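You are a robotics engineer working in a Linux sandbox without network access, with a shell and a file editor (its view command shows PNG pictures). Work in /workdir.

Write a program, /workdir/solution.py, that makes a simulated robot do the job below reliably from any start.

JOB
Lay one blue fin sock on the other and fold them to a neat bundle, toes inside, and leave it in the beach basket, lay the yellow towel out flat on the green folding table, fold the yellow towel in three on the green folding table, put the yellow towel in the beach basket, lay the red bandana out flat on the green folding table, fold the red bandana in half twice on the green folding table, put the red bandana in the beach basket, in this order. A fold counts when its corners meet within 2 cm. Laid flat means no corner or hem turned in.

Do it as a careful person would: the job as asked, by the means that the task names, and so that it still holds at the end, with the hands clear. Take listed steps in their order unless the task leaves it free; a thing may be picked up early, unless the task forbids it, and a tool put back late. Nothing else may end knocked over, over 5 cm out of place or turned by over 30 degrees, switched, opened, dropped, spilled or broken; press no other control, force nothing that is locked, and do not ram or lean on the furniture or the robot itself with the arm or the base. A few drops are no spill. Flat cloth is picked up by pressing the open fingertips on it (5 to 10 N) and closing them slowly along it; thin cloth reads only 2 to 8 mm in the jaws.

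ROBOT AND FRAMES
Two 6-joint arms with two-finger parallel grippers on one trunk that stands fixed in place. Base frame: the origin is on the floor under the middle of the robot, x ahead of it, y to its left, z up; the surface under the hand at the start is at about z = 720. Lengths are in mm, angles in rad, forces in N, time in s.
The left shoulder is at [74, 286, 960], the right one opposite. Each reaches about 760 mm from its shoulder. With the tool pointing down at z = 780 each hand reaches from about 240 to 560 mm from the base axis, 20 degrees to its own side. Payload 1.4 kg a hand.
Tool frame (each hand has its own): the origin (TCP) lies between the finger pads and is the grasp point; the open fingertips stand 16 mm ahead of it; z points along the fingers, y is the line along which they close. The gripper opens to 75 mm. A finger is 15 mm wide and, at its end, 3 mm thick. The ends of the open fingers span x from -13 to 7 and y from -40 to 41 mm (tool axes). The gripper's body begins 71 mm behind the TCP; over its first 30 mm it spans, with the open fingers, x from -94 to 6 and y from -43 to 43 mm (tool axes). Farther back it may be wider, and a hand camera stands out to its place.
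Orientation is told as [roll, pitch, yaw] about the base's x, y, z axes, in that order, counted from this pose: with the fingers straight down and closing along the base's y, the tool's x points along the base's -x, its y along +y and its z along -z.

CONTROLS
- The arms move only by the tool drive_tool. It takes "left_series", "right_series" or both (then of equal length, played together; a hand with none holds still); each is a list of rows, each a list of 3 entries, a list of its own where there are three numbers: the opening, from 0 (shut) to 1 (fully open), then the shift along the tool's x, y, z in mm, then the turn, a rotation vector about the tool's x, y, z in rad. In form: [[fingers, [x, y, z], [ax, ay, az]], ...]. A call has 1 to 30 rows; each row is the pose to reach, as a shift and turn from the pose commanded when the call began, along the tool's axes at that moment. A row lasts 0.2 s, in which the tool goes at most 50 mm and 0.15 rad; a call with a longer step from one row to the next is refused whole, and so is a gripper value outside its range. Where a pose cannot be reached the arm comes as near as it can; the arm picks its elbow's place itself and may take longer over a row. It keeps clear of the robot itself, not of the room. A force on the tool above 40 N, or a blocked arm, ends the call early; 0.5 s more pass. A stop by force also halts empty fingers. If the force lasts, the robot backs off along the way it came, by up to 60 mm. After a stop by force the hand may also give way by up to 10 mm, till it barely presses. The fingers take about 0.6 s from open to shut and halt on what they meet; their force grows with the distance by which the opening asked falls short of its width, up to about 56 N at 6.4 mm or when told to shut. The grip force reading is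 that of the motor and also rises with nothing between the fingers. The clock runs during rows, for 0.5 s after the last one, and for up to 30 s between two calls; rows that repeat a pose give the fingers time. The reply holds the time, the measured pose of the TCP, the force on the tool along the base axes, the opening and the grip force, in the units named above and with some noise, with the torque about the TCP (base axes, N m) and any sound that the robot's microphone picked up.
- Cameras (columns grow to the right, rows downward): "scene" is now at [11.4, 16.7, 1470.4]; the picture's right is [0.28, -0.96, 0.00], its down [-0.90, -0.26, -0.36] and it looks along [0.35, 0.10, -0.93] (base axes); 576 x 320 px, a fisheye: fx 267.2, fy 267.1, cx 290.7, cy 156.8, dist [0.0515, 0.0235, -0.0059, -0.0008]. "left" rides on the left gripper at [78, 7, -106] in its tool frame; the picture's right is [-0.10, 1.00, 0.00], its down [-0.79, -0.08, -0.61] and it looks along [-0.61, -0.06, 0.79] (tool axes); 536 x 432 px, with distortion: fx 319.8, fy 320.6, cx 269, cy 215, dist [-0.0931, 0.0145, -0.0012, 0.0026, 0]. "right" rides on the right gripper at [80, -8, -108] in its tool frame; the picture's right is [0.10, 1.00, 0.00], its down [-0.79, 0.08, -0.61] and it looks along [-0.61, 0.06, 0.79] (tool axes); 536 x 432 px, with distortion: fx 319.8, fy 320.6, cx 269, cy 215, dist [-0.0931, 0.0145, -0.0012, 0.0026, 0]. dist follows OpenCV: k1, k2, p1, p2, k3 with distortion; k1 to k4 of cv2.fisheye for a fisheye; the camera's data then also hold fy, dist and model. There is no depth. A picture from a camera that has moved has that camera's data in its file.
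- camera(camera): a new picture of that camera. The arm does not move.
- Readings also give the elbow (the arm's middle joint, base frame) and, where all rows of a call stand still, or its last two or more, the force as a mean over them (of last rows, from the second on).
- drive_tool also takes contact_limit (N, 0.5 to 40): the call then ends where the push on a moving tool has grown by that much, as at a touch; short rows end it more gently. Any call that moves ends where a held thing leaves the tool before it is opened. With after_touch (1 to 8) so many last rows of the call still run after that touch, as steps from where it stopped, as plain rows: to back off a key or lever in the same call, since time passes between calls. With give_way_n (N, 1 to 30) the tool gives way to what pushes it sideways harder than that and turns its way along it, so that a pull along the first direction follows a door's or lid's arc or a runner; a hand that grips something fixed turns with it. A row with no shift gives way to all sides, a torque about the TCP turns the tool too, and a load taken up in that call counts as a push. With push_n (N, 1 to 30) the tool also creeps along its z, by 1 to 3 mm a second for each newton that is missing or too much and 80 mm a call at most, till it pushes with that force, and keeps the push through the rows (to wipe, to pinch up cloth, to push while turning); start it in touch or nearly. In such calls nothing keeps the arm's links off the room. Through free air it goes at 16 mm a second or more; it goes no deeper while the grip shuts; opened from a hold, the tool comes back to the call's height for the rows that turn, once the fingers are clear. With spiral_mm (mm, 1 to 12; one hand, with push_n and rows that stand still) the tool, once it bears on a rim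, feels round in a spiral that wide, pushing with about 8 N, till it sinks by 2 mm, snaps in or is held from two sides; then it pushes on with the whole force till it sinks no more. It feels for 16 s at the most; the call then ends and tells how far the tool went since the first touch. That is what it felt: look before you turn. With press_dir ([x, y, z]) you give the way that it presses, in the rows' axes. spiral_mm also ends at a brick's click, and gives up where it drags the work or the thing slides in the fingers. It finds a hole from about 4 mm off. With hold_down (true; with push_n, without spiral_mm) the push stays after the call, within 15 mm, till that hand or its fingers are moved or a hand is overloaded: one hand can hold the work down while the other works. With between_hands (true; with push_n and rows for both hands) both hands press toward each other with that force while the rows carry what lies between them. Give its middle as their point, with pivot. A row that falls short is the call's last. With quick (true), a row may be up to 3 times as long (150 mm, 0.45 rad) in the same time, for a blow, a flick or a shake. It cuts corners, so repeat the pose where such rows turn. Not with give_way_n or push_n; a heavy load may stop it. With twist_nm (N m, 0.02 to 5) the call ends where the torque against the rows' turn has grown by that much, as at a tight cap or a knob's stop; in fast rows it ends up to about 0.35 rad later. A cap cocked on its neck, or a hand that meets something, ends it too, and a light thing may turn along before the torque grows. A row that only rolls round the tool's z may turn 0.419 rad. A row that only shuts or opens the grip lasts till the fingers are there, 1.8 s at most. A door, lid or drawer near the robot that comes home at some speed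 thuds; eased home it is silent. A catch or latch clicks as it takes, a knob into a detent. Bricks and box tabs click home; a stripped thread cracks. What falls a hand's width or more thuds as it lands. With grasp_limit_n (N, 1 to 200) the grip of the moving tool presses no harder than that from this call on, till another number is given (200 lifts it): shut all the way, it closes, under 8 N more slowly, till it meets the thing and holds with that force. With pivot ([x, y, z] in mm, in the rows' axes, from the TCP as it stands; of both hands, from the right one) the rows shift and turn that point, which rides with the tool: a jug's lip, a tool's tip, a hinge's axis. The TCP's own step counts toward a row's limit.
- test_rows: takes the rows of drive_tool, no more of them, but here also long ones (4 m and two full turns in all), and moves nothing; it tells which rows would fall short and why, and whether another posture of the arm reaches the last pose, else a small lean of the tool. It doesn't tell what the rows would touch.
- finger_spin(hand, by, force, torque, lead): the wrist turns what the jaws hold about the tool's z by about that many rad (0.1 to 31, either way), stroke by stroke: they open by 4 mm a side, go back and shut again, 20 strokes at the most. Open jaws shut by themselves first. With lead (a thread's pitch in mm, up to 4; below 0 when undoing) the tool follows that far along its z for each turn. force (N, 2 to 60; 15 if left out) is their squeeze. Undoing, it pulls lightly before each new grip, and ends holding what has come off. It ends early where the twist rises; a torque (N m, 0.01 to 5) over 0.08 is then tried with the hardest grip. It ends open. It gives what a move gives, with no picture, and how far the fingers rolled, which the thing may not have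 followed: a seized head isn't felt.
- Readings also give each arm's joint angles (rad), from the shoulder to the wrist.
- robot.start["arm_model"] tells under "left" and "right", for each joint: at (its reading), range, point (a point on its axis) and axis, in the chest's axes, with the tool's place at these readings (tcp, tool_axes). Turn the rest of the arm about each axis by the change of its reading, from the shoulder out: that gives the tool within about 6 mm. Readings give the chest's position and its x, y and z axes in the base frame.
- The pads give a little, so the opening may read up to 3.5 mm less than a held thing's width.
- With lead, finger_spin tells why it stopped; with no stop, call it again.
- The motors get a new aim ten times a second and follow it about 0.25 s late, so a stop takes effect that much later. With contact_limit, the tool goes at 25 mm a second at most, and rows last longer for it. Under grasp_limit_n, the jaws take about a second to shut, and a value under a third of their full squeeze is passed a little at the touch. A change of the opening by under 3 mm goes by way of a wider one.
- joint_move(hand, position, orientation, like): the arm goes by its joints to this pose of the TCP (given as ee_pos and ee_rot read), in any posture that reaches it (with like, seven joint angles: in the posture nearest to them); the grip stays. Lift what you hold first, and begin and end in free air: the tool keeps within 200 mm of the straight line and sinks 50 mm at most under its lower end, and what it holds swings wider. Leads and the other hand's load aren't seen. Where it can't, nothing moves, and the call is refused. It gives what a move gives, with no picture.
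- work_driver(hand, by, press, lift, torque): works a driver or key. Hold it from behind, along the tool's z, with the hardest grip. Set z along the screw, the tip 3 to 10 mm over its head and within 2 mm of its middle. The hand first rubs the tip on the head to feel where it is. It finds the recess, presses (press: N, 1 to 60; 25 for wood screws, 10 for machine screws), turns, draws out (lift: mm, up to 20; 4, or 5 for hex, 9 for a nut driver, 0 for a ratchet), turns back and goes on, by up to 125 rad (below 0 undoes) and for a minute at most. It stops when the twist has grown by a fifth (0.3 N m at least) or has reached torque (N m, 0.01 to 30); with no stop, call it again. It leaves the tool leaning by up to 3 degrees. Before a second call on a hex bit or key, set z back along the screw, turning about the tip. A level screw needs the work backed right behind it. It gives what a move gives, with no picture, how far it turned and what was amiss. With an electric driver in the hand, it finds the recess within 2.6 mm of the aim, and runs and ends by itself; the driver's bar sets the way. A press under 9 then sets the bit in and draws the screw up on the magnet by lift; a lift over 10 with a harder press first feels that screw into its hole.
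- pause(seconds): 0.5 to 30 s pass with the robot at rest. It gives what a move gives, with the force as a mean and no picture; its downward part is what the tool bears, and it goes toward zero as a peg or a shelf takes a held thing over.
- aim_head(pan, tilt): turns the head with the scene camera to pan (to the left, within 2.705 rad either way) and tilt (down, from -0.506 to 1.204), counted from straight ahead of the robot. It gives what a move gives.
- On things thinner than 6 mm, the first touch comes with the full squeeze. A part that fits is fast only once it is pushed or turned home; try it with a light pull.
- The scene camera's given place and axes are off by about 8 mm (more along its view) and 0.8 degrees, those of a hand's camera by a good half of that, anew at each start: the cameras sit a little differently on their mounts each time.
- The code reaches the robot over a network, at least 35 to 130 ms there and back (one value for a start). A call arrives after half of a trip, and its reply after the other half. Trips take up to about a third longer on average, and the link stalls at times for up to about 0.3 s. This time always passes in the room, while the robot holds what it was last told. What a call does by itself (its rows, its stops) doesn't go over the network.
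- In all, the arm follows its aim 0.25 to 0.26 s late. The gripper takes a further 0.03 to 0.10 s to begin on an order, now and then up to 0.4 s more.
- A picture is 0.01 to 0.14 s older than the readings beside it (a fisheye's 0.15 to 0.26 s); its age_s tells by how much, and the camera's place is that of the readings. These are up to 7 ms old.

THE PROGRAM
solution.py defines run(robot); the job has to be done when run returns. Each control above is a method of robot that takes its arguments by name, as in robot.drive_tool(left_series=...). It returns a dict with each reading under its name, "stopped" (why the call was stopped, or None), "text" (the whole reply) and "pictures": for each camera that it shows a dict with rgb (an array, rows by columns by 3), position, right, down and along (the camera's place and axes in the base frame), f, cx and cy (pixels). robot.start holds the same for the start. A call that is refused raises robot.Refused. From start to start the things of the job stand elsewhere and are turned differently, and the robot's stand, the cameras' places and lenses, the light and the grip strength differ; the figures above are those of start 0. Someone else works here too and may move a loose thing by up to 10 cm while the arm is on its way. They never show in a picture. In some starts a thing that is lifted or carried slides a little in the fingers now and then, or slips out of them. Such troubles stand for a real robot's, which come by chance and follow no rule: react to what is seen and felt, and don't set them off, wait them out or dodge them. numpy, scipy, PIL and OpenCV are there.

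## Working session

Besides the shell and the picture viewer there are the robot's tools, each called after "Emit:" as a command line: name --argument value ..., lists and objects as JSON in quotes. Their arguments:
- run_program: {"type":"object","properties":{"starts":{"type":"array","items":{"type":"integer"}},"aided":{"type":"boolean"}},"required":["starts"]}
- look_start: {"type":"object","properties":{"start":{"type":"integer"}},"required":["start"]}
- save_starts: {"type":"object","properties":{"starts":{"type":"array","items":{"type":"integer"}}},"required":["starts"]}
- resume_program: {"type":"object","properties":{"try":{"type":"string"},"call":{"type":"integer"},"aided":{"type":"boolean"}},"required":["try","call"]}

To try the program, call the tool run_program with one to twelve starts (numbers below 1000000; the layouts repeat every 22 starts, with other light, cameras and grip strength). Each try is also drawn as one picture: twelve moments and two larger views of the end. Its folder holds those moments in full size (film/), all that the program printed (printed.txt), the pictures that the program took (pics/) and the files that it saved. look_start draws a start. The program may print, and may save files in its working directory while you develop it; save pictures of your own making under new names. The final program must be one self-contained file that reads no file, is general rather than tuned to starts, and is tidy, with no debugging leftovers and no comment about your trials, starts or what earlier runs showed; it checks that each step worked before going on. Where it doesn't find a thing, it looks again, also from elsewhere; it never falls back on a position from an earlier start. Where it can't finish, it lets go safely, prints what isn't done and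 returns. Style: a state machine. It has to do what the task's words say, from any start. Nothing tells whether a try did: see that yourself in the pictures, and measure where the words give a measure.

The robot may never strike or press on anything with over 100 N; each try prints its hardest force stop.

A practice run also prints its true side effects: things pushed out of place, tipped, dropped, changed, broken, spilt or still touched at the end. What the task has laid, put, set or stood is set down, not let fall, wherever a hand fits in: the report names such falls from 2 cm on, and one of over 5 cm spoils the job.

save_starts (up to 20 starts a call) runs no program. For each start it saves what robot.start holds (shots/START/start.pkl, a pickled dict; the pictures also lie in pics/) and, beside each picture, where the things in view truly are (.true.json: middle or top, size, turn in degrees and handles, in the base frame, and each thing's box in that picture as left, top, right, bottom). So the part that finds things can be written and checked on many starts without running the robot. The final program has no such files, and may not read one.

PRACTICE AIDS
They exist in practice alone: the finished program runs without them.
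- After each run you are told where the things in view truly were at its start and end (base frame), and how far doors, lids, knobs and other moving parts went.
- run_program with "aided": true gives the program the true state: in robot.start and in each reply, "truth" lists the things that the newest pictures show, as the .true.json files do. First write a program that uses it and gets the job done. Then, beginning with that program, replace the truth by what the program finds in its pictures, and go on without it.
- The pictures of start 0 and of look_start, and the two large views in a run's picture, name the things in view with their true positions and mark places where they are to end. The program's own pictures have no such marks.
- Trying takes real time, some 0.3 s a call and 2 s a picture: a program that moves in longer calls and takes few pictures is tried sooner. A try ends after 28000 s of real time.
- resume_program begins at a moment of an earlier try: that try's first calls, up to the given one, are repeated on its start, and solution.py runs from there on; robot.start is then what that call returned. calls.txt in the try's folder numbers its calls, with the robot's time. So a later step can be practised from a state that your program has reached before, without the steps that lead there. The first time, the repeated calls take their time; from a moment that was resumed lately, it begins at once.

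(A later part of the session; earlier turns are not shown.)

View /workdir/tmp/a.png

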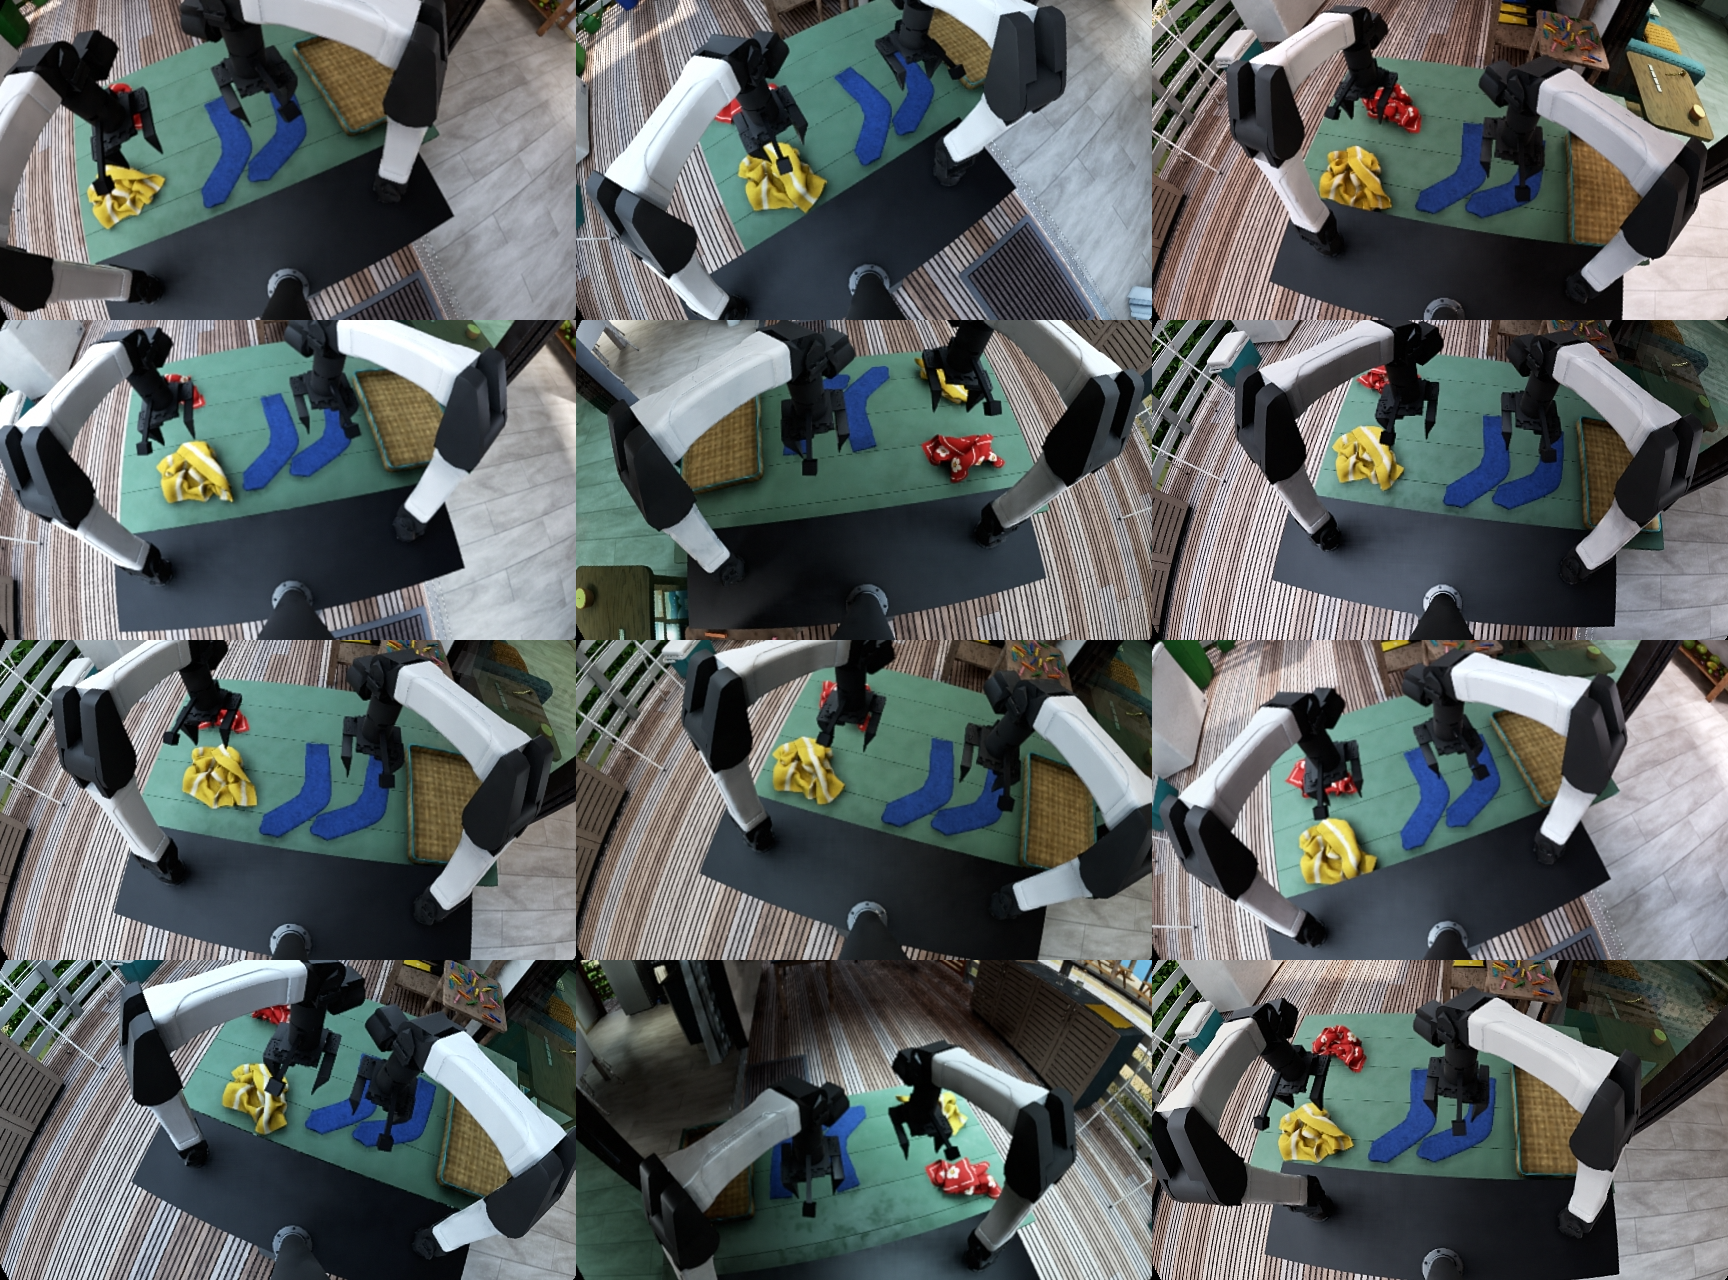

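```bash
mkdir -p /workdir/dev && cd /workdir && cat > dev/probe1.py <<'EOF'
import time, os, pickle, sys
import numpy as np
from scipy.spatial.transform import Rotation as Rot
R0=np.diag([-1.,1,-1])
def run(robot):
    print(os.getcwd(), os.path.exists('/workdir/dev/probe1.py'), os.cpu_count())
    log=[]
    def call(name,**kw):
        t=time.time(); r=getattr(robot,name)(**kw)
        print('>>',name,'real %.1f'%(time.time()-t),'pics',list(r.get('pictures',{})),'truth' in r)
        print(r['text']); sys.stdout.flush()
        log.append((name,kw,r)); return r
    s=robot.start
    cmd={h:[np.array(s[h+'_ee_pos']),Rot.from_euler('xyz',s[h+'_ee_rot']).as_matrix()@R0] for h in('left','right')}
    def rows(h,p,e,g,n):
        p0,Ra=cmd[h]; Rb=Rot.from_euler('xyz',e).as_matrix()@R0
        d=Ra.T@(np.array(p)-p0); w=Rot.from_matrix(Ra.T@Rb).as_rotvec()
        cmd[h]=[np.array(p,float),Rb]
        return [[g,(d*(i+1)/n).tolist(),(w*(i+1)/n).tolist()] for i in range(n)]
    call('aim_head',pan=0,tilt=1.1)
    call('drive_tool',left_series=rows('left',[200,560,960],[0,0,1.0],1,12),right_series=rows('right',[200,-560,960],[0,0,-1.0],1,12))
    r=call('camera',camera='scene')
    print(r.keys()); print(r.get('truth'))
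    t=[x for x in r['truth'] if x['name']=='yellow towel'][0]
    c=t['centre']
    call('test_rows',left_series=[[1,[-500,0,0],[0,0,0]]])
    call('drive_tool',left_series=rows('left',[c[0],c[1],830],[0,0,0],0.8,8))
    call('camera',camera='left')
    call('drive_tool',left_series=rows('left',[c[0],c[1],745],[0,0,0],0.8,4))
    call('drive_tool',left_series=rows('left',[c[0],c[1],745],[0,0,0],0.0,1))
    call('drive_tool',left_series=rows('left',[480,100,1200],[0,-1.0,-0.4],0.0,14))
    r=call('camera',camera='scene'); print(r['truth'])
    call('camera',camera='left')
    pickle.dump(log,open('log.pkl','wb'))
EOF
cp dev/probe1.py solution.py; python3 -c "import mujoco; print(mujoco.__version__)"
```

```text
3.10.0
```

Emit:
run_program --starts '[11]' --aided true

```text
start 11: the program ran to its end; ended at 14 s after 11 calls; force stops 0; side effects: beach towel is still touched; picture: runs/004_start11/film.png
truly, at the start (base frame, mm): beach basket top [400.0, -450.0, 724.0], turned -90.0 degrees; blue fin sock middle [380.0, 26.0, 723.0], its own corners (two of the hem, then the upper outer ends) [[229.0, 134.0, 726.0], [343.0, -50.0, 722.0], [566.0, -33.0, 723.0], [556.0, 42.0, 726.0]], the middle of its top edge [359.0, 47.0, 722.0], 100% lying open; blue fin sock middle [375.0, -151.0, 723.0], its own corners (two of the hem, then the upper outer ends) [[254.0, -9.0, 726.0], [320.0, -215.0, 722.0], [541.0, -253.0, 723.0], [549.0, -178.0, 726.0]], the middle of its top edge [359.0, -125.0, 722.0], 100% lying open; yellow towel middle [371.0, 385.0, 742.0], its own corners [[331.0, 431.0, 723.0], [430.0, 495.0, 723.0], [468.0, 427.0, 732.0], [237.0, 355.0, 723.0]], 26% lying open; green folding table top [500.0, -40.0, 720.0], turned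 -90.0 degrees; red bandana middle [637.0, 309.0, 747.0], its own corners [[650.0, 316.0, 721.0], [589.0, 158.0, 728.0], [738.0, 309.0, 721.0], [660.0, 460.0, 725.0]], 17% lying open
truly, at the end (base frame, mm): beach basket top [400.0, -450.0, 724.0], turned -90.0 degrees; blue fin sock middle [380.0, 26.0, 723.0], its own corners (two of the hem, then the upper outer ends) [[229.0, 134.0, 726.0], [343.0, -50.0, 722.0], [566.0, -33.0, 723.0], [556.0, 42.0, 726.0]], the middle of its top edge [359.0, 47.0, 722.0], 100% lying open; blue fin sock middle [375.0, -151.0, 723.0], its own corners (two of the hem, then the upper outer ends) [[254.0, -9.0, 726.0], [320.0, -215.0, 722.0], [541.0, -253.0, 723.0], [549.0, -178.0, 726.0]], the middle of its top edge [359.0, -125.0, 722.0], 100% lying open; yellow towel middle [510.0, 96.0, 1101.0], its own corners [[477.0, 149.0, 929.0], [562.0, 175.0, 975.0], [499.0, 153.0, 1174.0], [434.0, 113.0, 1037.0]], 11% lying open; green folding table top [500.0, -40.0, 720.0], turned -90.0 degrees; red bandana middle [637.0, 309.0, 747.0], its own corners [[650.0, 316.0, 721.0], [589.0, 158.0, 728.0], [738.0, 309.0, 721.0], [660.0, 460.0, 725.0]], 17% lying open; beach basket middle [400.0, -450.0, 740.0], turned -90.0 degrees
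3.3
left_ee_pos: [477.0, 103.0, 1195.8]
left_ee_rot: [-0.023, -0.979, -0.363]
left_force: [-1.4, 0.8, -3.9]
left_ft_torque: [-0.05, 0.05, 0.18]
left_width: 8.2
left_gripper_force: 49.5
left_joint angles: [0.456, 0.244, 0.0, 0.929, 0.99, 1.625, 0.052]
left_elbow: [135.3, 262.7, 1218.7]
right_ee_pos: [198.1, -560.0, 959.0]
right_ee_rot: [-0.001, -0.002, -1.0]
right_force: [-0.1, -0.5, 0.2]
right_ft_torque: [0.01, 0.02, -0.08]
right_width: 74.9
right_gripper_force: 0.1
right_joint angles: [-1.07, 0.253, 0.0, 1.623, 1.265, 1.573, -0.07]
right_elbow: [103.5, -376.7, 1216.8]
left joints allow a turn about the tool's z of: [2.094, -2.094]
chest position: [0.2, -0.1, 960.0]
chest axes: [[1.0, 0.0, 0.0], [0.0, 1.0, 0.0], [0.0, 0.0, 1.0]]
head pan, tilt: [-0.002, 1.101]
>> camera real 1.6 pics ['scene'] True
taken
[{'name': 'beach basket', 'top': [400.0, -450.0, 724.0], 'size': [282.0, 392.0], 'yaw': -90.0}, {'name': 'blue fin sock', 'centre': [380.0, 26.0, 723.0], 'corners': [[222.0, 80.0, 725.0], [566.0, -33.0, 723.0], [556.0, 42.0, 726.0], [234.0, 137.0, 725.0]], 'top_z': 730.0, 'own_corners': [[229.0, 134.0, 726.0], [343.0, -50.0, 722.0], [566.0, -33.0, 723.0], [556.0, 42.0, 726.0]], 'lies_open': 1.0, 'neck': [359.0, 47.0, 722.0]}, {'name': 'blue fin sock', 'centre': [375.0, -151.0, 723.0], 'corners': [[234.0, -61.0, 725.0], [541.0, -253.0, 723.0], [549.0, -178.0, 726.0], [259.0, -8.0, 725.0]], 'top_z': 730.0, 'own_corners': [[254.0, -9.0, 726.0], [320.0, -215.0, 722.0], [541.0, -253.0, 723.0], [549.0, -178.0, 726.0]], 'lies_open': 1.0, 'neck': [359.0, -125.0, 722.0]}, {'name': 'yellow towel', 'centre': [512.0, 92.0, 1101.0], 'corners': [[432.0, 105.0, 1038.0], [497.0, 33.0, 1169.0], [590.0, 117.0, 1079.0], [575.0, 166.0, 990.0]], 'top_z': 1227.0, 'own_corners': [[483.0, 133.0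, 926.0], [570.0, 164.0, 974.0], [500.0, 153.0, 1173.0], [432.0, 105.0, 1038.0]], 'lies_open': 0.1}, {'name': 'green folding table', 'top': [500.0, -40.0, 720.0], 'size': [1180.0, 680.0], 'yaw': -90.0}, {'name': 'red bandana', 'centre': [637.0, 309.0, 747.0], 'corners': [[554.0, 353.0, 725.0], [589.0, 158.0, 728.0], [740.0, 295.0, 729.0], [660.0, 460.0, 725.0]], 'top_z': 808.0, 'own_corners': [[650.0, 316.0, 721.0], [589.0, 158.0, 728.0], [738.0, 309.0, 721.0], [660.0, 460.0, 725.0]], 'lies_open': 0.17}, {'name': 'beach basket', 'centre': [400.0, -450.0, 740.0], 'size': [290.0, 400.0, 40.0], 'yaw': -90.0, 'tilt': 0, 'foot_top_z': [720.0, 760.0]}]
>> camera real 2.0 pics ['left'] True
taken
```

```bash
cd /workdir; ls -R runs/004_start11; cat runs/004_start11/calls.txt | cut -c1-200; grep -v "^\[{" runs/004_start11/printed.txt | grep -E "^>>|^/|dict_keys|left_ee|left_force|left_width|row" | cut -c1-300
```

```text
runs/004_start11:
calls.txt
film
film.png
log.pkl
pics
printed.txt
solution.py

runs/004_start11/film:
00_0s.png
01_0s.png
02_4s.png
03_4s.png
04_4s.png
05_10s.png
06_10s.png
07_13s.png
08_13s.png
09_13s.png
10_14s.png
11_14s.png

runs/004_start11/pics:
000_left.json
000_left.png
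000_right.json
000_right.png
000_scene.json
000_scene.png
003_scene.json
003_scene.png
006_left.json
006_left.png
011_scene.json
011_scene.png
012_left.json
012_left.png
1 1.2 s aim_head
2 4.2 s drive_tool
3 4.3 s camera
4 4.4 s test_rows
5 6.5 s drive_tool
6 6.6 s camera
7 8.0 s drive_tool
8 9.9 s drive_tool
9 13.3 s drive_tool
10 13.4 s camera
11 13.5 s camera
/workdir/runs/004_start11 True 2
>> aim_head real 1.2 pics [] True
left_ee_pos: [346.0, 255.2, 974.1]
left_ee_rot: [0.007, -0.002, 0.002]
left_force: [-0.9, -0.3, 0.1]
left_width: 75.0
>> drive_tool real 3.3 pics [] True
left_ee_pos: [201.9, 559.9, 959.7]
left_ee_rot: [0.005, -0.001, 1.0]
left_force: [-0.4, -0.9, -0.3]
left_width: 75.0
>> camera real 1.7 pics ['scene'] True
dict_keys(['stopped', 'text', 'taken', 'truth', 'pictures'])
>> test_rows real 0.2 pics [] True
left hand would fall short: row 1 (row 1: joint 4 at its end (1 is at the shoulder); short by 387.0 mm and 0.0 rad; no clear posture reaches the last pose from here)
>> drive_tool real 2.6 pics [] True
left_ee_pos: [369.5, 386.4, 830.0]
left_ee_rot: [0.0, -0.003, 0.012]
left_force: [-0.4, -0.4, 1.5]
left_width: 59.9
>> camera real 0.8 pics ['left'] True
>> drive_tool real 3.4 pics [] True
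left_ee_pos: [374.2, 385.8, 753.1]
left_ee_rot: [0.002, -0.012, 0.003]
left_force: [-0.4, 1.4, 6.8]
left_width: 59.8
>> drive_tool real 6.7 pics [] True
left_ee_pos: [371.6, 379.9, 752.6]
left_ee_rot: [-0.019, 0.0, 0.002]
left_force: [0.5, -2.8, 5.1]
left_width: 9.1
>> drive_tool real 10.0 pics [] True
left_ee_pos: [477.0, 103.0, 1195.8]
left_ee_rot: [-0.023, -0.979, -0.363]
left_force: [-1.4, 0.8, -3.9]
left_width: 8.2
>> camera real 1.6 pics ['scene'] True
>> camera real 2.0 pics ['left'] True
```

View /workdir/runs/004_start11/film.png

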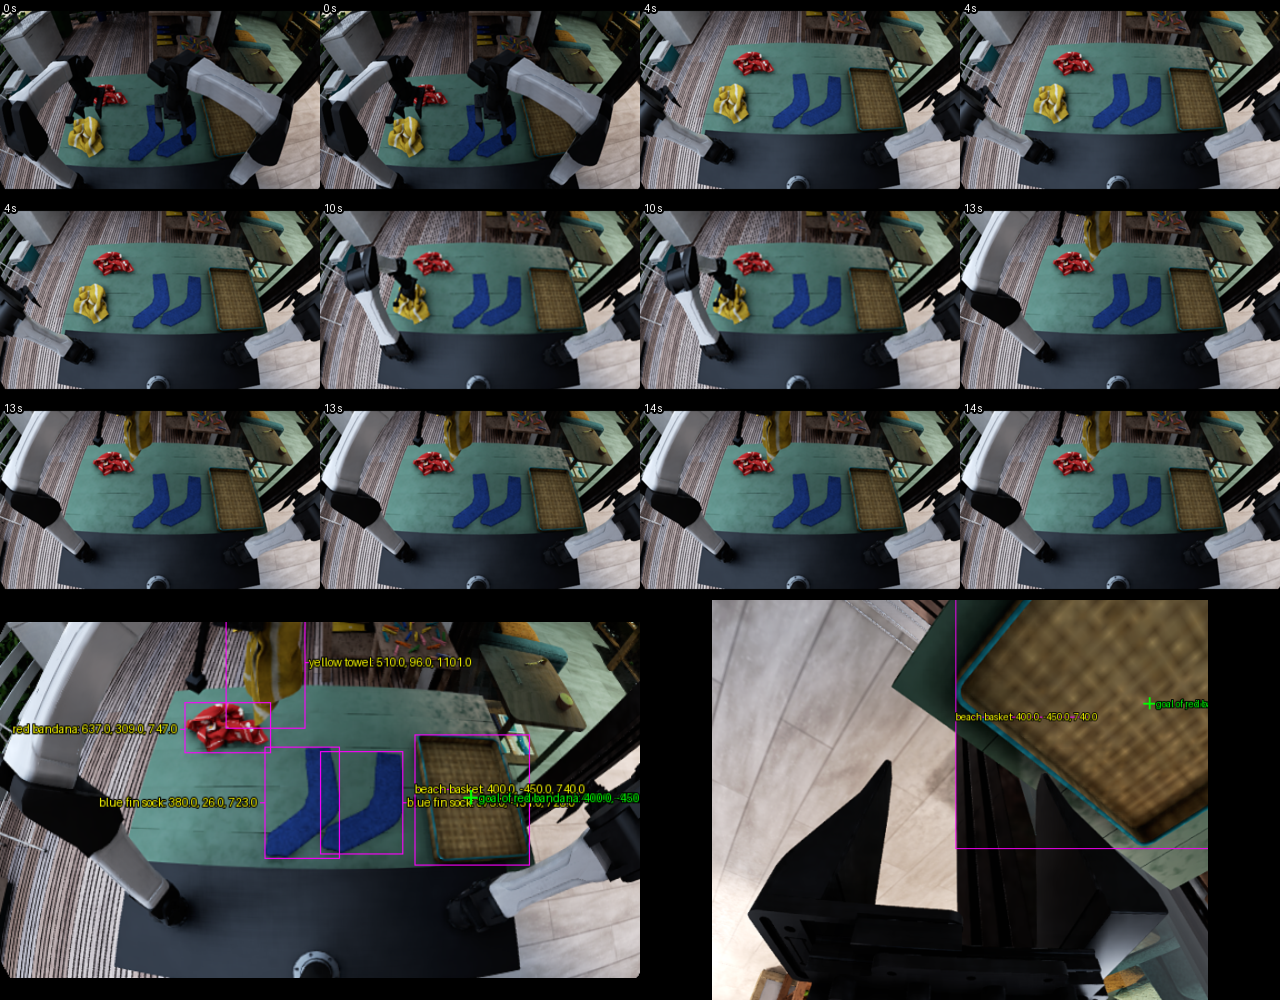

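```bash
cd /workdir
cat > dev/core.py <<'EOF'
import math

import cv2
import numpy as np
from scipy import ndimage, optimize
from scipy.spatial import cKDTree
from scipy.spatial.transform import Rotation

TABLE_Z = 720.0
SHOULDER_Z = 960.0
JAW = 75.0
HANDS = ("left", "right")
SIDE = {"left": 1.0, "right": -1.0}
OTHER = {"left": "right", "right": "left"}
ARM_BASE = {hand: np.array([60.0, 300.0 * SIDE[hand]]) for hand in HANDS}
FINGERS_DOWN = np.diag([-1.0, 1.0, -1.0])
X, Y, Z, YAW, TILT, ROLL, GAP = range(7)


def unit(v):
    v = np.asarray(v, float)
    return v / max(np.linalg.norm(v), 1e-9)


def dist(a, b):
    return float(np.linalg.norm(np.asarray(a, float) - np.asarray(b, float)))


def heading(v):
    return math.atan2(v[1], v[0])


def direction(angle):
    return np.array([math.cos(angle), math.sin(angle)])


def perp(v):
    return np.array([-v[1], v[0]])


def wrap(angle):
    return (angle + math.pi) % (2 * math.pi) - math.pi


def tool_axes(yaw, tilt, roll=0.0):
    """Axes of a tool that leans its fingers by tilt toward the heading yaw."""
    cy, sy, ct, st, cr, sr = (f(a) for a in (yaw, tilt, roll) for f in (math.cos, math.sin))
    turn = np.array([[cy, -sy, 0], [sy, cy, 0], [0, 0, 1]])
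    lean = np.array([[ct, 0, -st], [0, 1, 0], [st, 0, ct]])
    bank = np.array([[1, 0, 0], [0, cr, -sr], [0, sr, cr]])
    return turn @ bank @ lean @ FINGERS_DOWN


def solve_arm(hand, pose):
    """Joint angles (as for the right arm) and the spare reach in mm for a pose."""
    axes = tool_axes(*pose[YAW:GAP])
    wrist = pose[:3] - 166.4 * axes[:, 2] - 44.1 * axes[:, 0]
    q1 = heading(wrist[:2] - ARM_BASE[hand])
    out = np.array([math.cos(q1), math.sin(q1), 0.0])
    across = np.array([-out[1], out[0], 0.0])
    pitch = math.atan2(axes[:, 2] @ out, axes[2, 2]) % (2 * math.pi)
    q5 = math.asin(np.clip(axes[:, 2] @ across, -1, 1))
    hinge = out * math.cos(pitch) - np.array([0, 0, math.sin(pitch)])
    q6 = math.atan2(np.cross(hinge, axes[:, 0]) @ axes[:, 2], hinge @ axes[:, 0])
    r = dist(wrist[:2], ARM_BASE[hand]) - 20.0 - 74.0 * math.sin(pitch)
    h = wrist[2] - SHOULDER_Z - 74.0 * math.cos(pitch)
    upper, fore = 264.0, 252.3
    span = max(math.hypot(r, h), 1.0)
    bend = math.acos(np.clip((span**2 - upper**2 - fore**2) / (2 * upper * fore), -1, 1))
    q2 = math.atan2(r, h) - math.atan2(fore * math.sin(bend), upper + fore * math.cos(bend))
    q3 = bend + 0.2403
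    return np.array([q1, q2, q3, pitch - q2 - q3, q5, q6]), upper + fore - span
EOF
python3 -c "
import sys;sys.path.insert(0,'dev')
from core import *
import pickle
for n,kw,r in pickle.load(open('runs/004_start11/log.pkl','rb')):
    if 'left_ee_pos' in r:
        for h in HANDS:
            e=r[h+'_ee_rot']
            print(h,np.round(solve_arm(h,np.array([*r[h+'_ee_pos'],e[2],-e[1],e[0],0]))[0],3),r[h+'_joint angles'])
" | tail -6
cat > dev/cam.py <<'EOF'
from core import *


class View:
    """One picture with the model of the camera that took it."""

    def __init__(self, picture):
        self.rgb = np.ascontiguousarray(picture["rgb"], dtype=np.uint8)
        self.origin = np.array(picture["position"], float)
        self.axes = np.array([picture[k] for k in ("right", "down", "along")], float).T
        self.focal = np.array([picture["f"], picture.get("fy", picture["f"])], float)
        self.centre = np.array([picture["cx"], picture["cy"]], float)
        self.fisheye = picture.get("model") == "fisheye"
        self.lens = np.array(picture.get("dist", np.zeros(5)), float)

    def pixels(self, points):
        """Where points of the base frame show; far outside the picture if they do not."""
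        local = (np.asarray(points, float) - self.origin) @ self.axes
        x, y, z = local[..., 0], local[..., 1], local[..., 2]
        k = self.lens
        if self.fisheye:
            r = np.maximum(np.hypot(x, y), 1e-9)
            t = np.arctan2(r, z)
            t2 = t * t
            scale = t * (1 + t2 * (k[0] + t2 * (k[1] + t2 * (k[2] + t2 * k[3])))) / r
            u, v, seen = x * scale, y * scale, t < 1.45
        else:
            depth = np.maximum(z, 1e-3)
            x, y = x / depth, y / depth
            r2 = np.minimum(x * x + y * y, 4.0)
            scale = 1 + r2 * (k[0] + r2 * (k[1] + r2 * k[4]))
            u = x * scale + 2 * k[2] * x * y + k[3] * (r2 + 2 * x * x)
            v = y * scale + k[2] * (r2 + 2 * y * y) + 2 * k[3] * x * y
            seen = r2 < 2.2
        return np.where(seen[..., None], np.stack([u, v], -1) * self.focal + self.centre, -1e4)

    def rays(self, pixels):
        pixels = np.asarray(pixels, float).reshape(-1, 1, 2)
        matrix = np.array([[self.focal[0], 0, self.centre[0]], [0, self.focal[1], self.centre[1]], [0, 0, 1]])
        undistort = cv2.fisheye.undistortPoints if self.fisheye else cv2.undistortPoints
        flat = undistort(pixels, matrix, self.lens).reshape(-1, 2)
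        return np.column_stack([flat, np.ones(len(flat))]) @ self.axes.T

    def on_plane(self, pixels, z):
        rays = self.rays(pixels)
        return self.origin[:2] + rays[:, :2] * ((z - self.origin[2]) / np.minimum(rays[:, 2:], -1e-3))
EOF
cat > dev/probe2.py <<'EOF'
import sys,time,pickle
sys.path.insert(0,'/workdir/dev')
from core import *
def run(robot):
    t0=time.time(); print('t0',t0%10000)
    s=robot.start; log=[]
    cmd={h:np.array([*s[h+'_ee_pos'],0,0,0,75.]) for h in HANDS}
    last=[s]
    def go(**tg):
        n=1
        for h,t in tg.items():
            d=np.array(t,float)-cmd[h]
            n=max(n,int(np.ceil(max(np.linalg.norm(d[:3])/45,np.abs(d[3:6]).sum()/0.14))))
        kw={}
        for h,t in tg.items():
            A=tool_axes(*cmd[h][3:6]); rows=[]
            for i in range(n):
                p=cmd[h]+(np.array(t,float)-cmd[h])*(i+1)/n
                rows.append([p[6]/75,(A.T@(p[:3]-cmd[h][:3])).tolist(),Rotation.from_matrix(A.T@tool_axes(*p[3:6])).as_rotvec().tolist()])
            kw[h+'_series']=rows; cmd[h]=np.array(t,float)
        r=robot.drive_tool(**kw); last[0]=r
        log.append(('move',{h:cmd[h].copy() for h in tg},r))
        if r['stopped']: print(r['stopped'])
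    def pic(c):
        r=robot.camera(camera=c); log.append(('pic',c,r,last[0])); return r
    park={h:[200,560*SIDE[h],960,SIDE[h],0,0,75] for h in HANDS}
    robot.aim_head(pan=0,tilt=1.1); go(**park); r=pic('scene')
    socks=[t for t in r['truth'] if 'sock' in t['name']]
    c=np.mean([t['centre'] for t in socks],0)
    for pan,tilt in[(0.6,1.1),(-0.6,1.1),(0,0.8),(0,1.1)]:
        last[0]=robot.aim_head(pan=pan,tilt=tilt); pic('scene')
    for h in HANDS:
        b=heading(c[:2]-ARM_BASE[h])
        for dx,dy,z,dyaw,tilt,gap in[(0,0,950,0,0,75),(0,0,950,0.9,0,40),(0,0,950,-0.9,0,0),(-80,60,950,0,-0.25,75),(60,-30,900,0,0.5,75),(0,0,830,0,0.2,40),(100,0,830,0.5*SIDE[h],0.5,75),(0,0,950,0,0,75)]:
            p=np.array([c[0]+dx,c[1]+dy*SIDE[h],z,b+dyaw,tilt,0,gap])
            while solve_arm(h,p)[1]<25 or abs(solve_arm(h,p)[0][3])>1.48: p[:2]-=5*direction(b)
            go(**{h:p}); pic(h)
        for tilt in (0,0.5):
            p=np.array([400,c[1]+200,760,0,tilt,0,40.]); p[3]=heading(p[:2]-ARM_BASE[h])
            if solve_arm(h,p)[1]<10: continue
            go(**{h:p})
            for z in (740,734,728,722,716):
                p[2]=z; go(**{h:p})
            p[2]=800; go(**{h:p})
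        p[2]=900; go(**{h:p})
        go(**{h:park[h]})
    pickle.dump(log,open('log.pkl','wb')); print('t1',time.time()%10000)
EOF
cp dev/probe2.py solution.py
```

```text
left [ 2.360e-01  6.640e-01  1.907e+00  5.580e-01 -1.000e-03  2.330e-01] [-0.236, 0.665, 0.0, 1.908, 0.559, 1.569, -0.232]
right [-1.071e+00  2.530e-01  1.621e+00  1.265e+00 -1.000e-03 -7.100e-02] [-1.07, 0.253, 0.0, 1.621, 1.265, 1.573, -0.07]
left [ 0.23   0.667  1.908  0.571 -0.019  0.228] [-0.23, 0.667, 0.0, 1.908, 0.571, 1.552, -0.229]
right [-1.071e+00  2.530e-01  1.621e+00  1.265e+00 -1.000e-03 -7.100e-02] [-1.07, 0.253, 0.0, 1.621, 1.265, 1.573, -0.07]
left [-0.458  0.245  0.928  0.992  0.066 -0.072] [0.456, 0.244, 0.0, 0.929, 0.99, 1.625, 0.052]
right [-1.071e+00  2.530e-01  1.622e+00  1.265e+00 -1.000e-03 -7.100e-02] [-1.07, 0.253, 0.0, 1.623, 1.265, 1.573, -0.07]
```

Emit:
run_program --starts '[6,10,11,12]' --aided true

```text
start 6: the program ran to its end; ended at 75 s after 68 calls; force stops 0; side effects: none; picture: runs/005_start6/film.png
truly, at the start (base frame, mm): beach basket top [477.0, -447.0, 724.0], turned -92.0 degrees; blue fin sock middle [380.0, 26.0, 723.0], its own corners (two of the hem, then the upper outer ends) [[229.0, 134.0, 726.0], [343.0, -50.0, 722.0], [566.0, -33.0, 723.0], [556.0, 42.0, 726.0]], the middle of its top edge [359.0, 47.0, 722.0], 100% lying open; blue fin sock middle [375.0, -151.0, 723.0], its own corners (two of the hem, then the upper outer ends) [[254.0, -9.0, 726.0], [320.0, -215.0, 722.0], [541.0, -253.0, 723.0], [549.0, -178.0, 726.0]], the middle of its top edge [359.0, -125.0, 722.0], 100% lying open; yellow towel middle [391.0, 384.0, 742.0], its own corners [[342.0, 403.0, 723.0], [410.0, 524.0, 723.0],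 [455.0, 465.0, 731.0], [322.0, 236.0, 734.0]], 25% lying open; green folding table top [500.0, -40.0, 720.0], turned -90.0 degrees; red bandana middle [680.0, 348.0, 756.0], its own corners [[709.0, 350.0, 721.0], [583.0, 249.0, 729.0], [731.0, 330.0, 728.0], [754.0, 475.0, 721.0]], 13% lying open
truly, at the end (base frame, mm): beach basket top [477.0, -447.0, 724.0], turned -92.0 degrees; blue fin sock middle [380.0, 26.0, 723.0], its own corners (two of the hem, then the upper outer ends) [[229.0, 134.0, 726.0], [343.0, -50.0, 722.0], [566.0, -33.0, 723.0], [556.0, 42.0, 726.0]], the middle of its top edge [359.0, 47.0, 722.0], 100% lying open; blue fin sock middle [375.0, -151.0, 723.0], its own corners (two of the hem, then the upper outer ends) [[254.0, -9.0, 726.0], [320.0, -215.0, 722.0], [541.0, -253.0, 723.0], [549.0, -178.0, 726.0]], the middle of its top edge [359.0, -125.0, 722.0], 100% lying open; yellow towel middle [391.0, 384.0, 742.0], its own corners [[342.0, 403.0, 723.0], [410.0, 524.0, 723.0], [455.0, 465.0, 731.0], [322.0, 236.0, 734.0]], 25% lying open; green folding table top [500.0, -40.0, 720.0], turned -90.0 degrees; red bandana middle [680.0, 348.0, 756.0], its own corners [[709.0, 350.0, 721.0], [583.0, 249.0, 729.0], [731.0, 330.0, 728.0], [754.0, 475.0, 721.0]], 13% lying open; beach basket middle [477.0, -447.0, 740.0], turned -92.0 degrees
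t0 6938.249487161636
t1 7047.753080844879

start 10: the program ran to its end; ended at 76 s after 68 calls; force stops 0; side effects: none; picture: runs/005_start10/film.png
truly, at the start (base frame, mm): beach basket top [430.0, -433.0, 724.0], turned 95.0 degrees; blue fin sock middle [380.0, 26.0, 723.0], its own corners (two of the hem, then the upper outer ends) [[229.0, 134.0, 726.0], [343.0, -49.0, 722.0], [566.0, -33.0, 723.0], [556.0, 42.0, 726.0]], the middle of its top edge [359.0, 47.0, 722.0], 100% lying open; blue fin sock middle [375.0, -150.0, 723.0], its own corners (two of the hem, then the upper outer ends) [[254.0, -9.0, 726.0], [320.0, -215.0, 722.0], [541.0, -253.0, 723.0], [549.0, -178.0, 726.0]], the middle of its top edge [359.0, -125.0, 722.0], 100% lying open; yellow towel middle [305.0, 377.0, 743.0], its own corners [[246.0, 403.0, 723.0], [316.0, 511.0, 723.0], [367.0, 453.0, 729.0], [214.0, 265.0, 754.0]], 26% lying open; green folding table top [500.0, -40.0, 720.0], turned -90.0 degrees; red bandana middle [618.0, 401.0, 751.0], its own corners [[635.0, 414.0, 721.0], [557.0, 276.0, 723.0], [682.0, 418.0, 742.0], [634.0, 536.0, 721.0]], 14% lying open
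truly, at the end (base frame, mm): beach basket top [430.0, -433.0, 724.0], turned 95.0 degrees; blue fin sock middle [380.0, 26.0, 723.0], its own corners (two of the hem, then the upper outer ends) [[229.0, 134.0, 726.0], [343.0, -49.0, 722.0], [566.0, -33.0, 723.0], [556.0, 42.0, 726.0]], the middle of its top edge [359.0, 47.0, 722.0], 100% lying open; blue fin sock middle [375.0, -150.0, 723.0], its own corners (two of the hem, then the upper outer ends) [[254.0, -9.0, 726.0], [320.0, -215.0, 722.0], [541.0, -253.0, 723.0], [549.0, -178.0, 726.0]], the middle of its top edge [359.0, -125.0, 722.0], 100% lying open; yellow towel middle [305.0, 377.0, 743.0], its own corners [[246.0, 403.0, 723.0], [316.0, 511.0, 723.0], [367.0, 453.0, 729.0], [214.0, 265.0, 754.0]], 26% lying open; green folding table top [500.0, -40.0, 720.0], turned -90.0 degrees; red bandana middle [618.0, 401.0, 751.0], its own corners [[635.0, 414.0, 721.0], [557.0, 276.0, 723.0], [682.0, 418.0, 742.0], [634.0, 536.0, 721.0]], 14% lying open; beach basket middle [430.0, -433.0, 740.0], turned 95.0 degrees
t0 6931.004474163055
t1 7043.72553730011

start 11: the program ran to its end; ended at 78 s after 68 calls; force stops 0; side effects: none; picture: runs/005_start11/film.png
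truly, at the start (base frame, mm): beach basket top [400.0, -450.0, 724.0], turned -90.0 degrees; blue fin sock middle [380.0, 26.0, 723.0], its own corners (two of the hem, then the upper outer ends) [[229.0, 134.0, 726.0], [343.0, -50.0, 722.0], [566.0, -33.0, 723.0], [556.0, 42.0, 726.0]], the middle of its top edge [359.0, 47.0, 722.0], 100% lying open; blue fin sock middle [375.0, -151.0, 723.0], its own corners (two of the hem, then the upper outer ends) [[254.0, -9.0, 726.0], [320.0, -215.0, 722.0], [541.0, -253.0, 723.0], [549.0, -178.0, 726.0]], the middle of its top edge [359.0, -125.0, 722.0], 100% lying open; yellow towel middle [371.0, 385.0, 742.0], its own corners [[331.0, 431.0, 723.0], [430.0, 495.0, 723.0], [468.0, 427.0, 732.0], [237.0, 355.0, 723.0]], 26% lying open; green folding table top [500.0, -40.0, 720.0], turned -90.0 degrees; red bandana middle [637.0, 309.0, 747.0], its own corners [[650.0, 316.0, 721.0], [589.0, 158.0, 728.0], [738.0, 309.0, 721.0], [660.0, 460.0, 725.0]], 17% lying open
truly, at the end (base frame, mm): beach basket top [400.0, -450.0, 724.0], turned -90.0 degrees; blue fin sock middle [380.0, 26.0, 723.0], its own corners (two of the hem, then the upper outer ends) [[229.0, 134.0, 726.0], [343.0, -50.0, 722.0], [566.0, -33.0, 723.0], [556.0, 42.0, 726.0]], the middle of its top edge [359.0, 47.0, 722.0], 100% lying open; blue fin sock middle [375.0, -151.0, 723.0], its own corners (two of the hem, then the upper outer ends) [[254.0, -9.0, 726.0], [320.0, -215.0, 722.0], [541.0, -253.0, 723.0], [549.0, -178.0, 726.0]], the middle of its top edge [359.0, -125.0, 722.0], 100% lying open; yellow towel middle [371.0, 385.0, 742.0], its own corners [[331.0, 431.0, 723.0], [430.0, 495.0, 723.0], [468.0, 427.0, 732.0], [237.0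, 355.0, 723.0]], 26% lying open; green folding table top [500.0, -40.0, 720.0], turned -90.0 degrees; red bandana middle [637.0, 309.0, 747.0], its own corners [[650.0, 316.0, 721.0], [589.0, 158.0, 728.0], [738.0, 309.0, 721.0], [660.0, 460.0, 725.0]], 17% lying open; beach basket middle [400.0, -450.0, 740.0], turned -90.0 degrees
t0 6917.217134475708
t1 7027.7365210056305

start 12: the program ran to its end; ended at 78 s after 68 calls; force stops 0; side effects: none; picture: runs/005_start12/film.png
truly, at the start (base frame, mm): beach basket top [463.0, -470.0, 724.0], turned -88.0 degrees; blue fin sock middle [380.0, 26.0, 723.0], its own corners (two of the hem, then the upper outer ends) [[229.0, 134.0, 726.0], [343.0, -50.0, 722.0], [566.0, -33.0, 723.0], [556.0, 42.0, 726.0]], the middle of its top edge [359.0, 47.0, 722.0], 100% lying open; blue fin sock middle [375.0, -151.0, 723.0], its own corners (two of the hem, then the upper outer ends) [[254.0, -9.0, 726.0], [320.0, -215.0, 722.0], [541.0, -253.0, 723.0], [549.0, -178.0, 726.0]], the middle of its top edge [359.0, -125.0, 722.0], 100% lying open; yellow towel middle [382.0, 387.0, 742.0], its own corners [[326.0, 412.0, 723.0], [393.0, 515.0, 723.0], [462.0, 470.0, 731.0], [358.0, 228.0, 730.0]], 26% lying open; green folding table top [500.0, -40.0, 720.0], turned -90.0 degrees; red bandana middle [680.0, 348.0, 748.0], its own corners [[699.0, 359.0, 721.0], [570.0, 260.0, 721.0], [772.0, 355.0, 731.0], [747.0, 483.0, 721.0]], 16% lying open
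truly, at the end (base frame, mm): beach basket top [463.0, -470.0, 724.0], turned -88.0 degrees; blue fin sock middle [380.0, 26.0, 723.0], its own corners (two of the hem, then the upper outer ends) [[229.0, 134.0, 726.0], [343.0, -50.0, 722.0], [566.0, -33.0, 723.0], [556.0, 42.0, 726.0]], the middle of its top edge [359.0, 47.0, 722.0], 100% lying open; blue fin sock middle [375.0, -151.0, 723.0], its own corners (two of the hem, then the upper outer ends) [[254.0, -9.0, 726.0], [320.0, -215.0, 722.0], [541.0, -253.0, 723.0], [549.0, -178.0, 726.0]], the middle of its top edge [359.0, -125.0, 722.0], 100% lying open; yellow towel middle [382.0, 387.0, 742.0], its own corners [[326.0, 412.0, 723.0], [393.0, 515.0, 723.0], [462.0, 470.0, 731.0], [358.0, 228.0, 730.0]], 26% lying open; green folding table top [500.0, -40.0, 720.0], turned -90.0 degrees; red bandana middle [680.0, 348.0, 748.0], its own corners [[699.0, 359.0, 721.0], [570.0, 260.0, 721.0], [772.0, 355.0, 731.0], [747.0, 483.0, 721.0]], 16% lying open; beach basket middle [463.0, -470.0, 740.0], turned -88.0 degrees
t0 6916.5317533016205
t1 6999.256166219711
```

```bash
cd /workdir; cat > tmp/an1.py <<'EOF'
import sys;sys.path.insert(0,'dev')
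from cam import *
import pickle
np.set_printoptions(suppress=True,precision=1,linewidth=160)
for s in (6,10,11,12):
    log=pickle.load(open(f'runs/005_start{s}/log.pkl','rb'))
    line=''
    for e in log:
        if e[0]=='move':
            for h,c in e[1].items():
                if c[2]<770:
                    r=e[2]; d=np.array(r[h+'_ee_pos'])-c[:3]
                    if c[2]==760: line=f'{s} {h[0]} t{c[4]}'
                    line+=f' |{c[2]:.0f}: {d[0]:.0f} {d[1]:.0f} {r[h+"_ee_pos"][2]:.1f} f{r[h+"_force"][2]:.0f}'
                    if c[2]==716: print(line)
log=pickle.load(open(f'runs/005_start11/log.pkl','rb'))
P=[e[2]['pictures'][e[1]]['rgb'] for e in log if e[0]=='pic']
a=cv2.resize(P[0],(1608,893),interpolation=cv2.INTER_CUBIC)[130:660]
cv2.imwrite('tmp/a.png',np.vstack([a,np.hstack(P[5:8])])[...,::-1])
EOF
python3 tmp/an1.py
```

```text
6 l t0.0 |760: 2 -0 760.2 f-0 |740: 2 -0 739.9 f0 |734: 2 -0 736.3 f3 |728: 2 -0 736.1 f4 |722: 2 -0 735.9 f8 |716: 2 0 735.6 f10
6 l t0.5 |760: 2 2 757.5 f-1 |740: 3 0 742.6 f0 |734: 2 0 737.3 f1 |728: 2 0 736.8 f8 |722: 3 1 736.3 f13 |716: 3 1 735.5 f22
6 r t0.5 |760: -1 -3 759.6 f0 |740: 1 -1 742.2 f-1 |734: 1 -0 737.7 f1 |728: 2 -1 737.1 f3 |722: 2 -0 736.5 f7 |716: 2 -0 736.5 f9
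10 l t0.0 |760: -4 1 761.4 f0 |740: -4 -0 741.4 f1 |734: -2 1 736.5 f3 |728: -3 1 736.6 f4 |722: -3 1 736.5 f8 |716: -3 1 736.3 f11
10 l t0.5 |760: -3 0 756.3 f-1 |740: -4 -1 741.1 f0 |734: -3 -1 734.5 f0 |728: -4 -0 728.6 f-0 |722: -4 -1 727.2 f7 |716: -3 0 727.0 f15
10 r t0.5 |760: -0 -3 761.1 f-0 |740: 2 -1 744.2 f0 |734: 2 -1 738.0 f1 |728: 2 -1 736.2 f4 |722: 2 -1 736.0 f6 |716: 2 -1 735.6 f8
11 l t0.0 |760: 2 0 761.1 f-0 |740: 3 -0 741.3 f0 |734: 3 -0 736.6 f3 |728: 3 -1 736.3 f5 |722: 3 -0 736.2 f6 |716: 3 -1 735.7 f10
11 l t0.5 |760: -0 0 756.4 f-1 |740: 2 1 741.4 f1 |734: 1 -1 737.2 f8 |728: 1 -0 737.0 f10 |722: 2 1 736.4 f16 |716: 2 1 736.0 f23
11 r t0.5 |760: 2 -1 765.2 f1 |740: 4 1 745.1 f0 |734: 5 1 740.0 f0 |728: 4 2 737.2 f2 |722: 4 2 737.0 f4 |716: 6 1 737.4 f7
12 l t0.0 |760: -4 2 760.0 f-1 |740: -4 2 740.0 f1 |734: -3 1 737.4 f4 |728: -3 1 737.5 f6 |722: -3 1 737.4 f8 |716: -3 1 737.4 f12
12 l t0.5 |760: -4 4 756.1 f-0 |740: -2 3 740.8 f0 |734: -4 2 734.2 f0 |728: -4 2 729.3 f4 |722: -4 2 729.1 f10 |716: -4 2 729.0 f18
12 r t0.5 |760: 4 4 768.2 f2 |740: 6 5 749.3 f1 |734: 6 5 749.1 f3 |728: 5 6 748.5 f6 |722: 5 5 748.0 f7 |716: 5 6 747.8 f8
```

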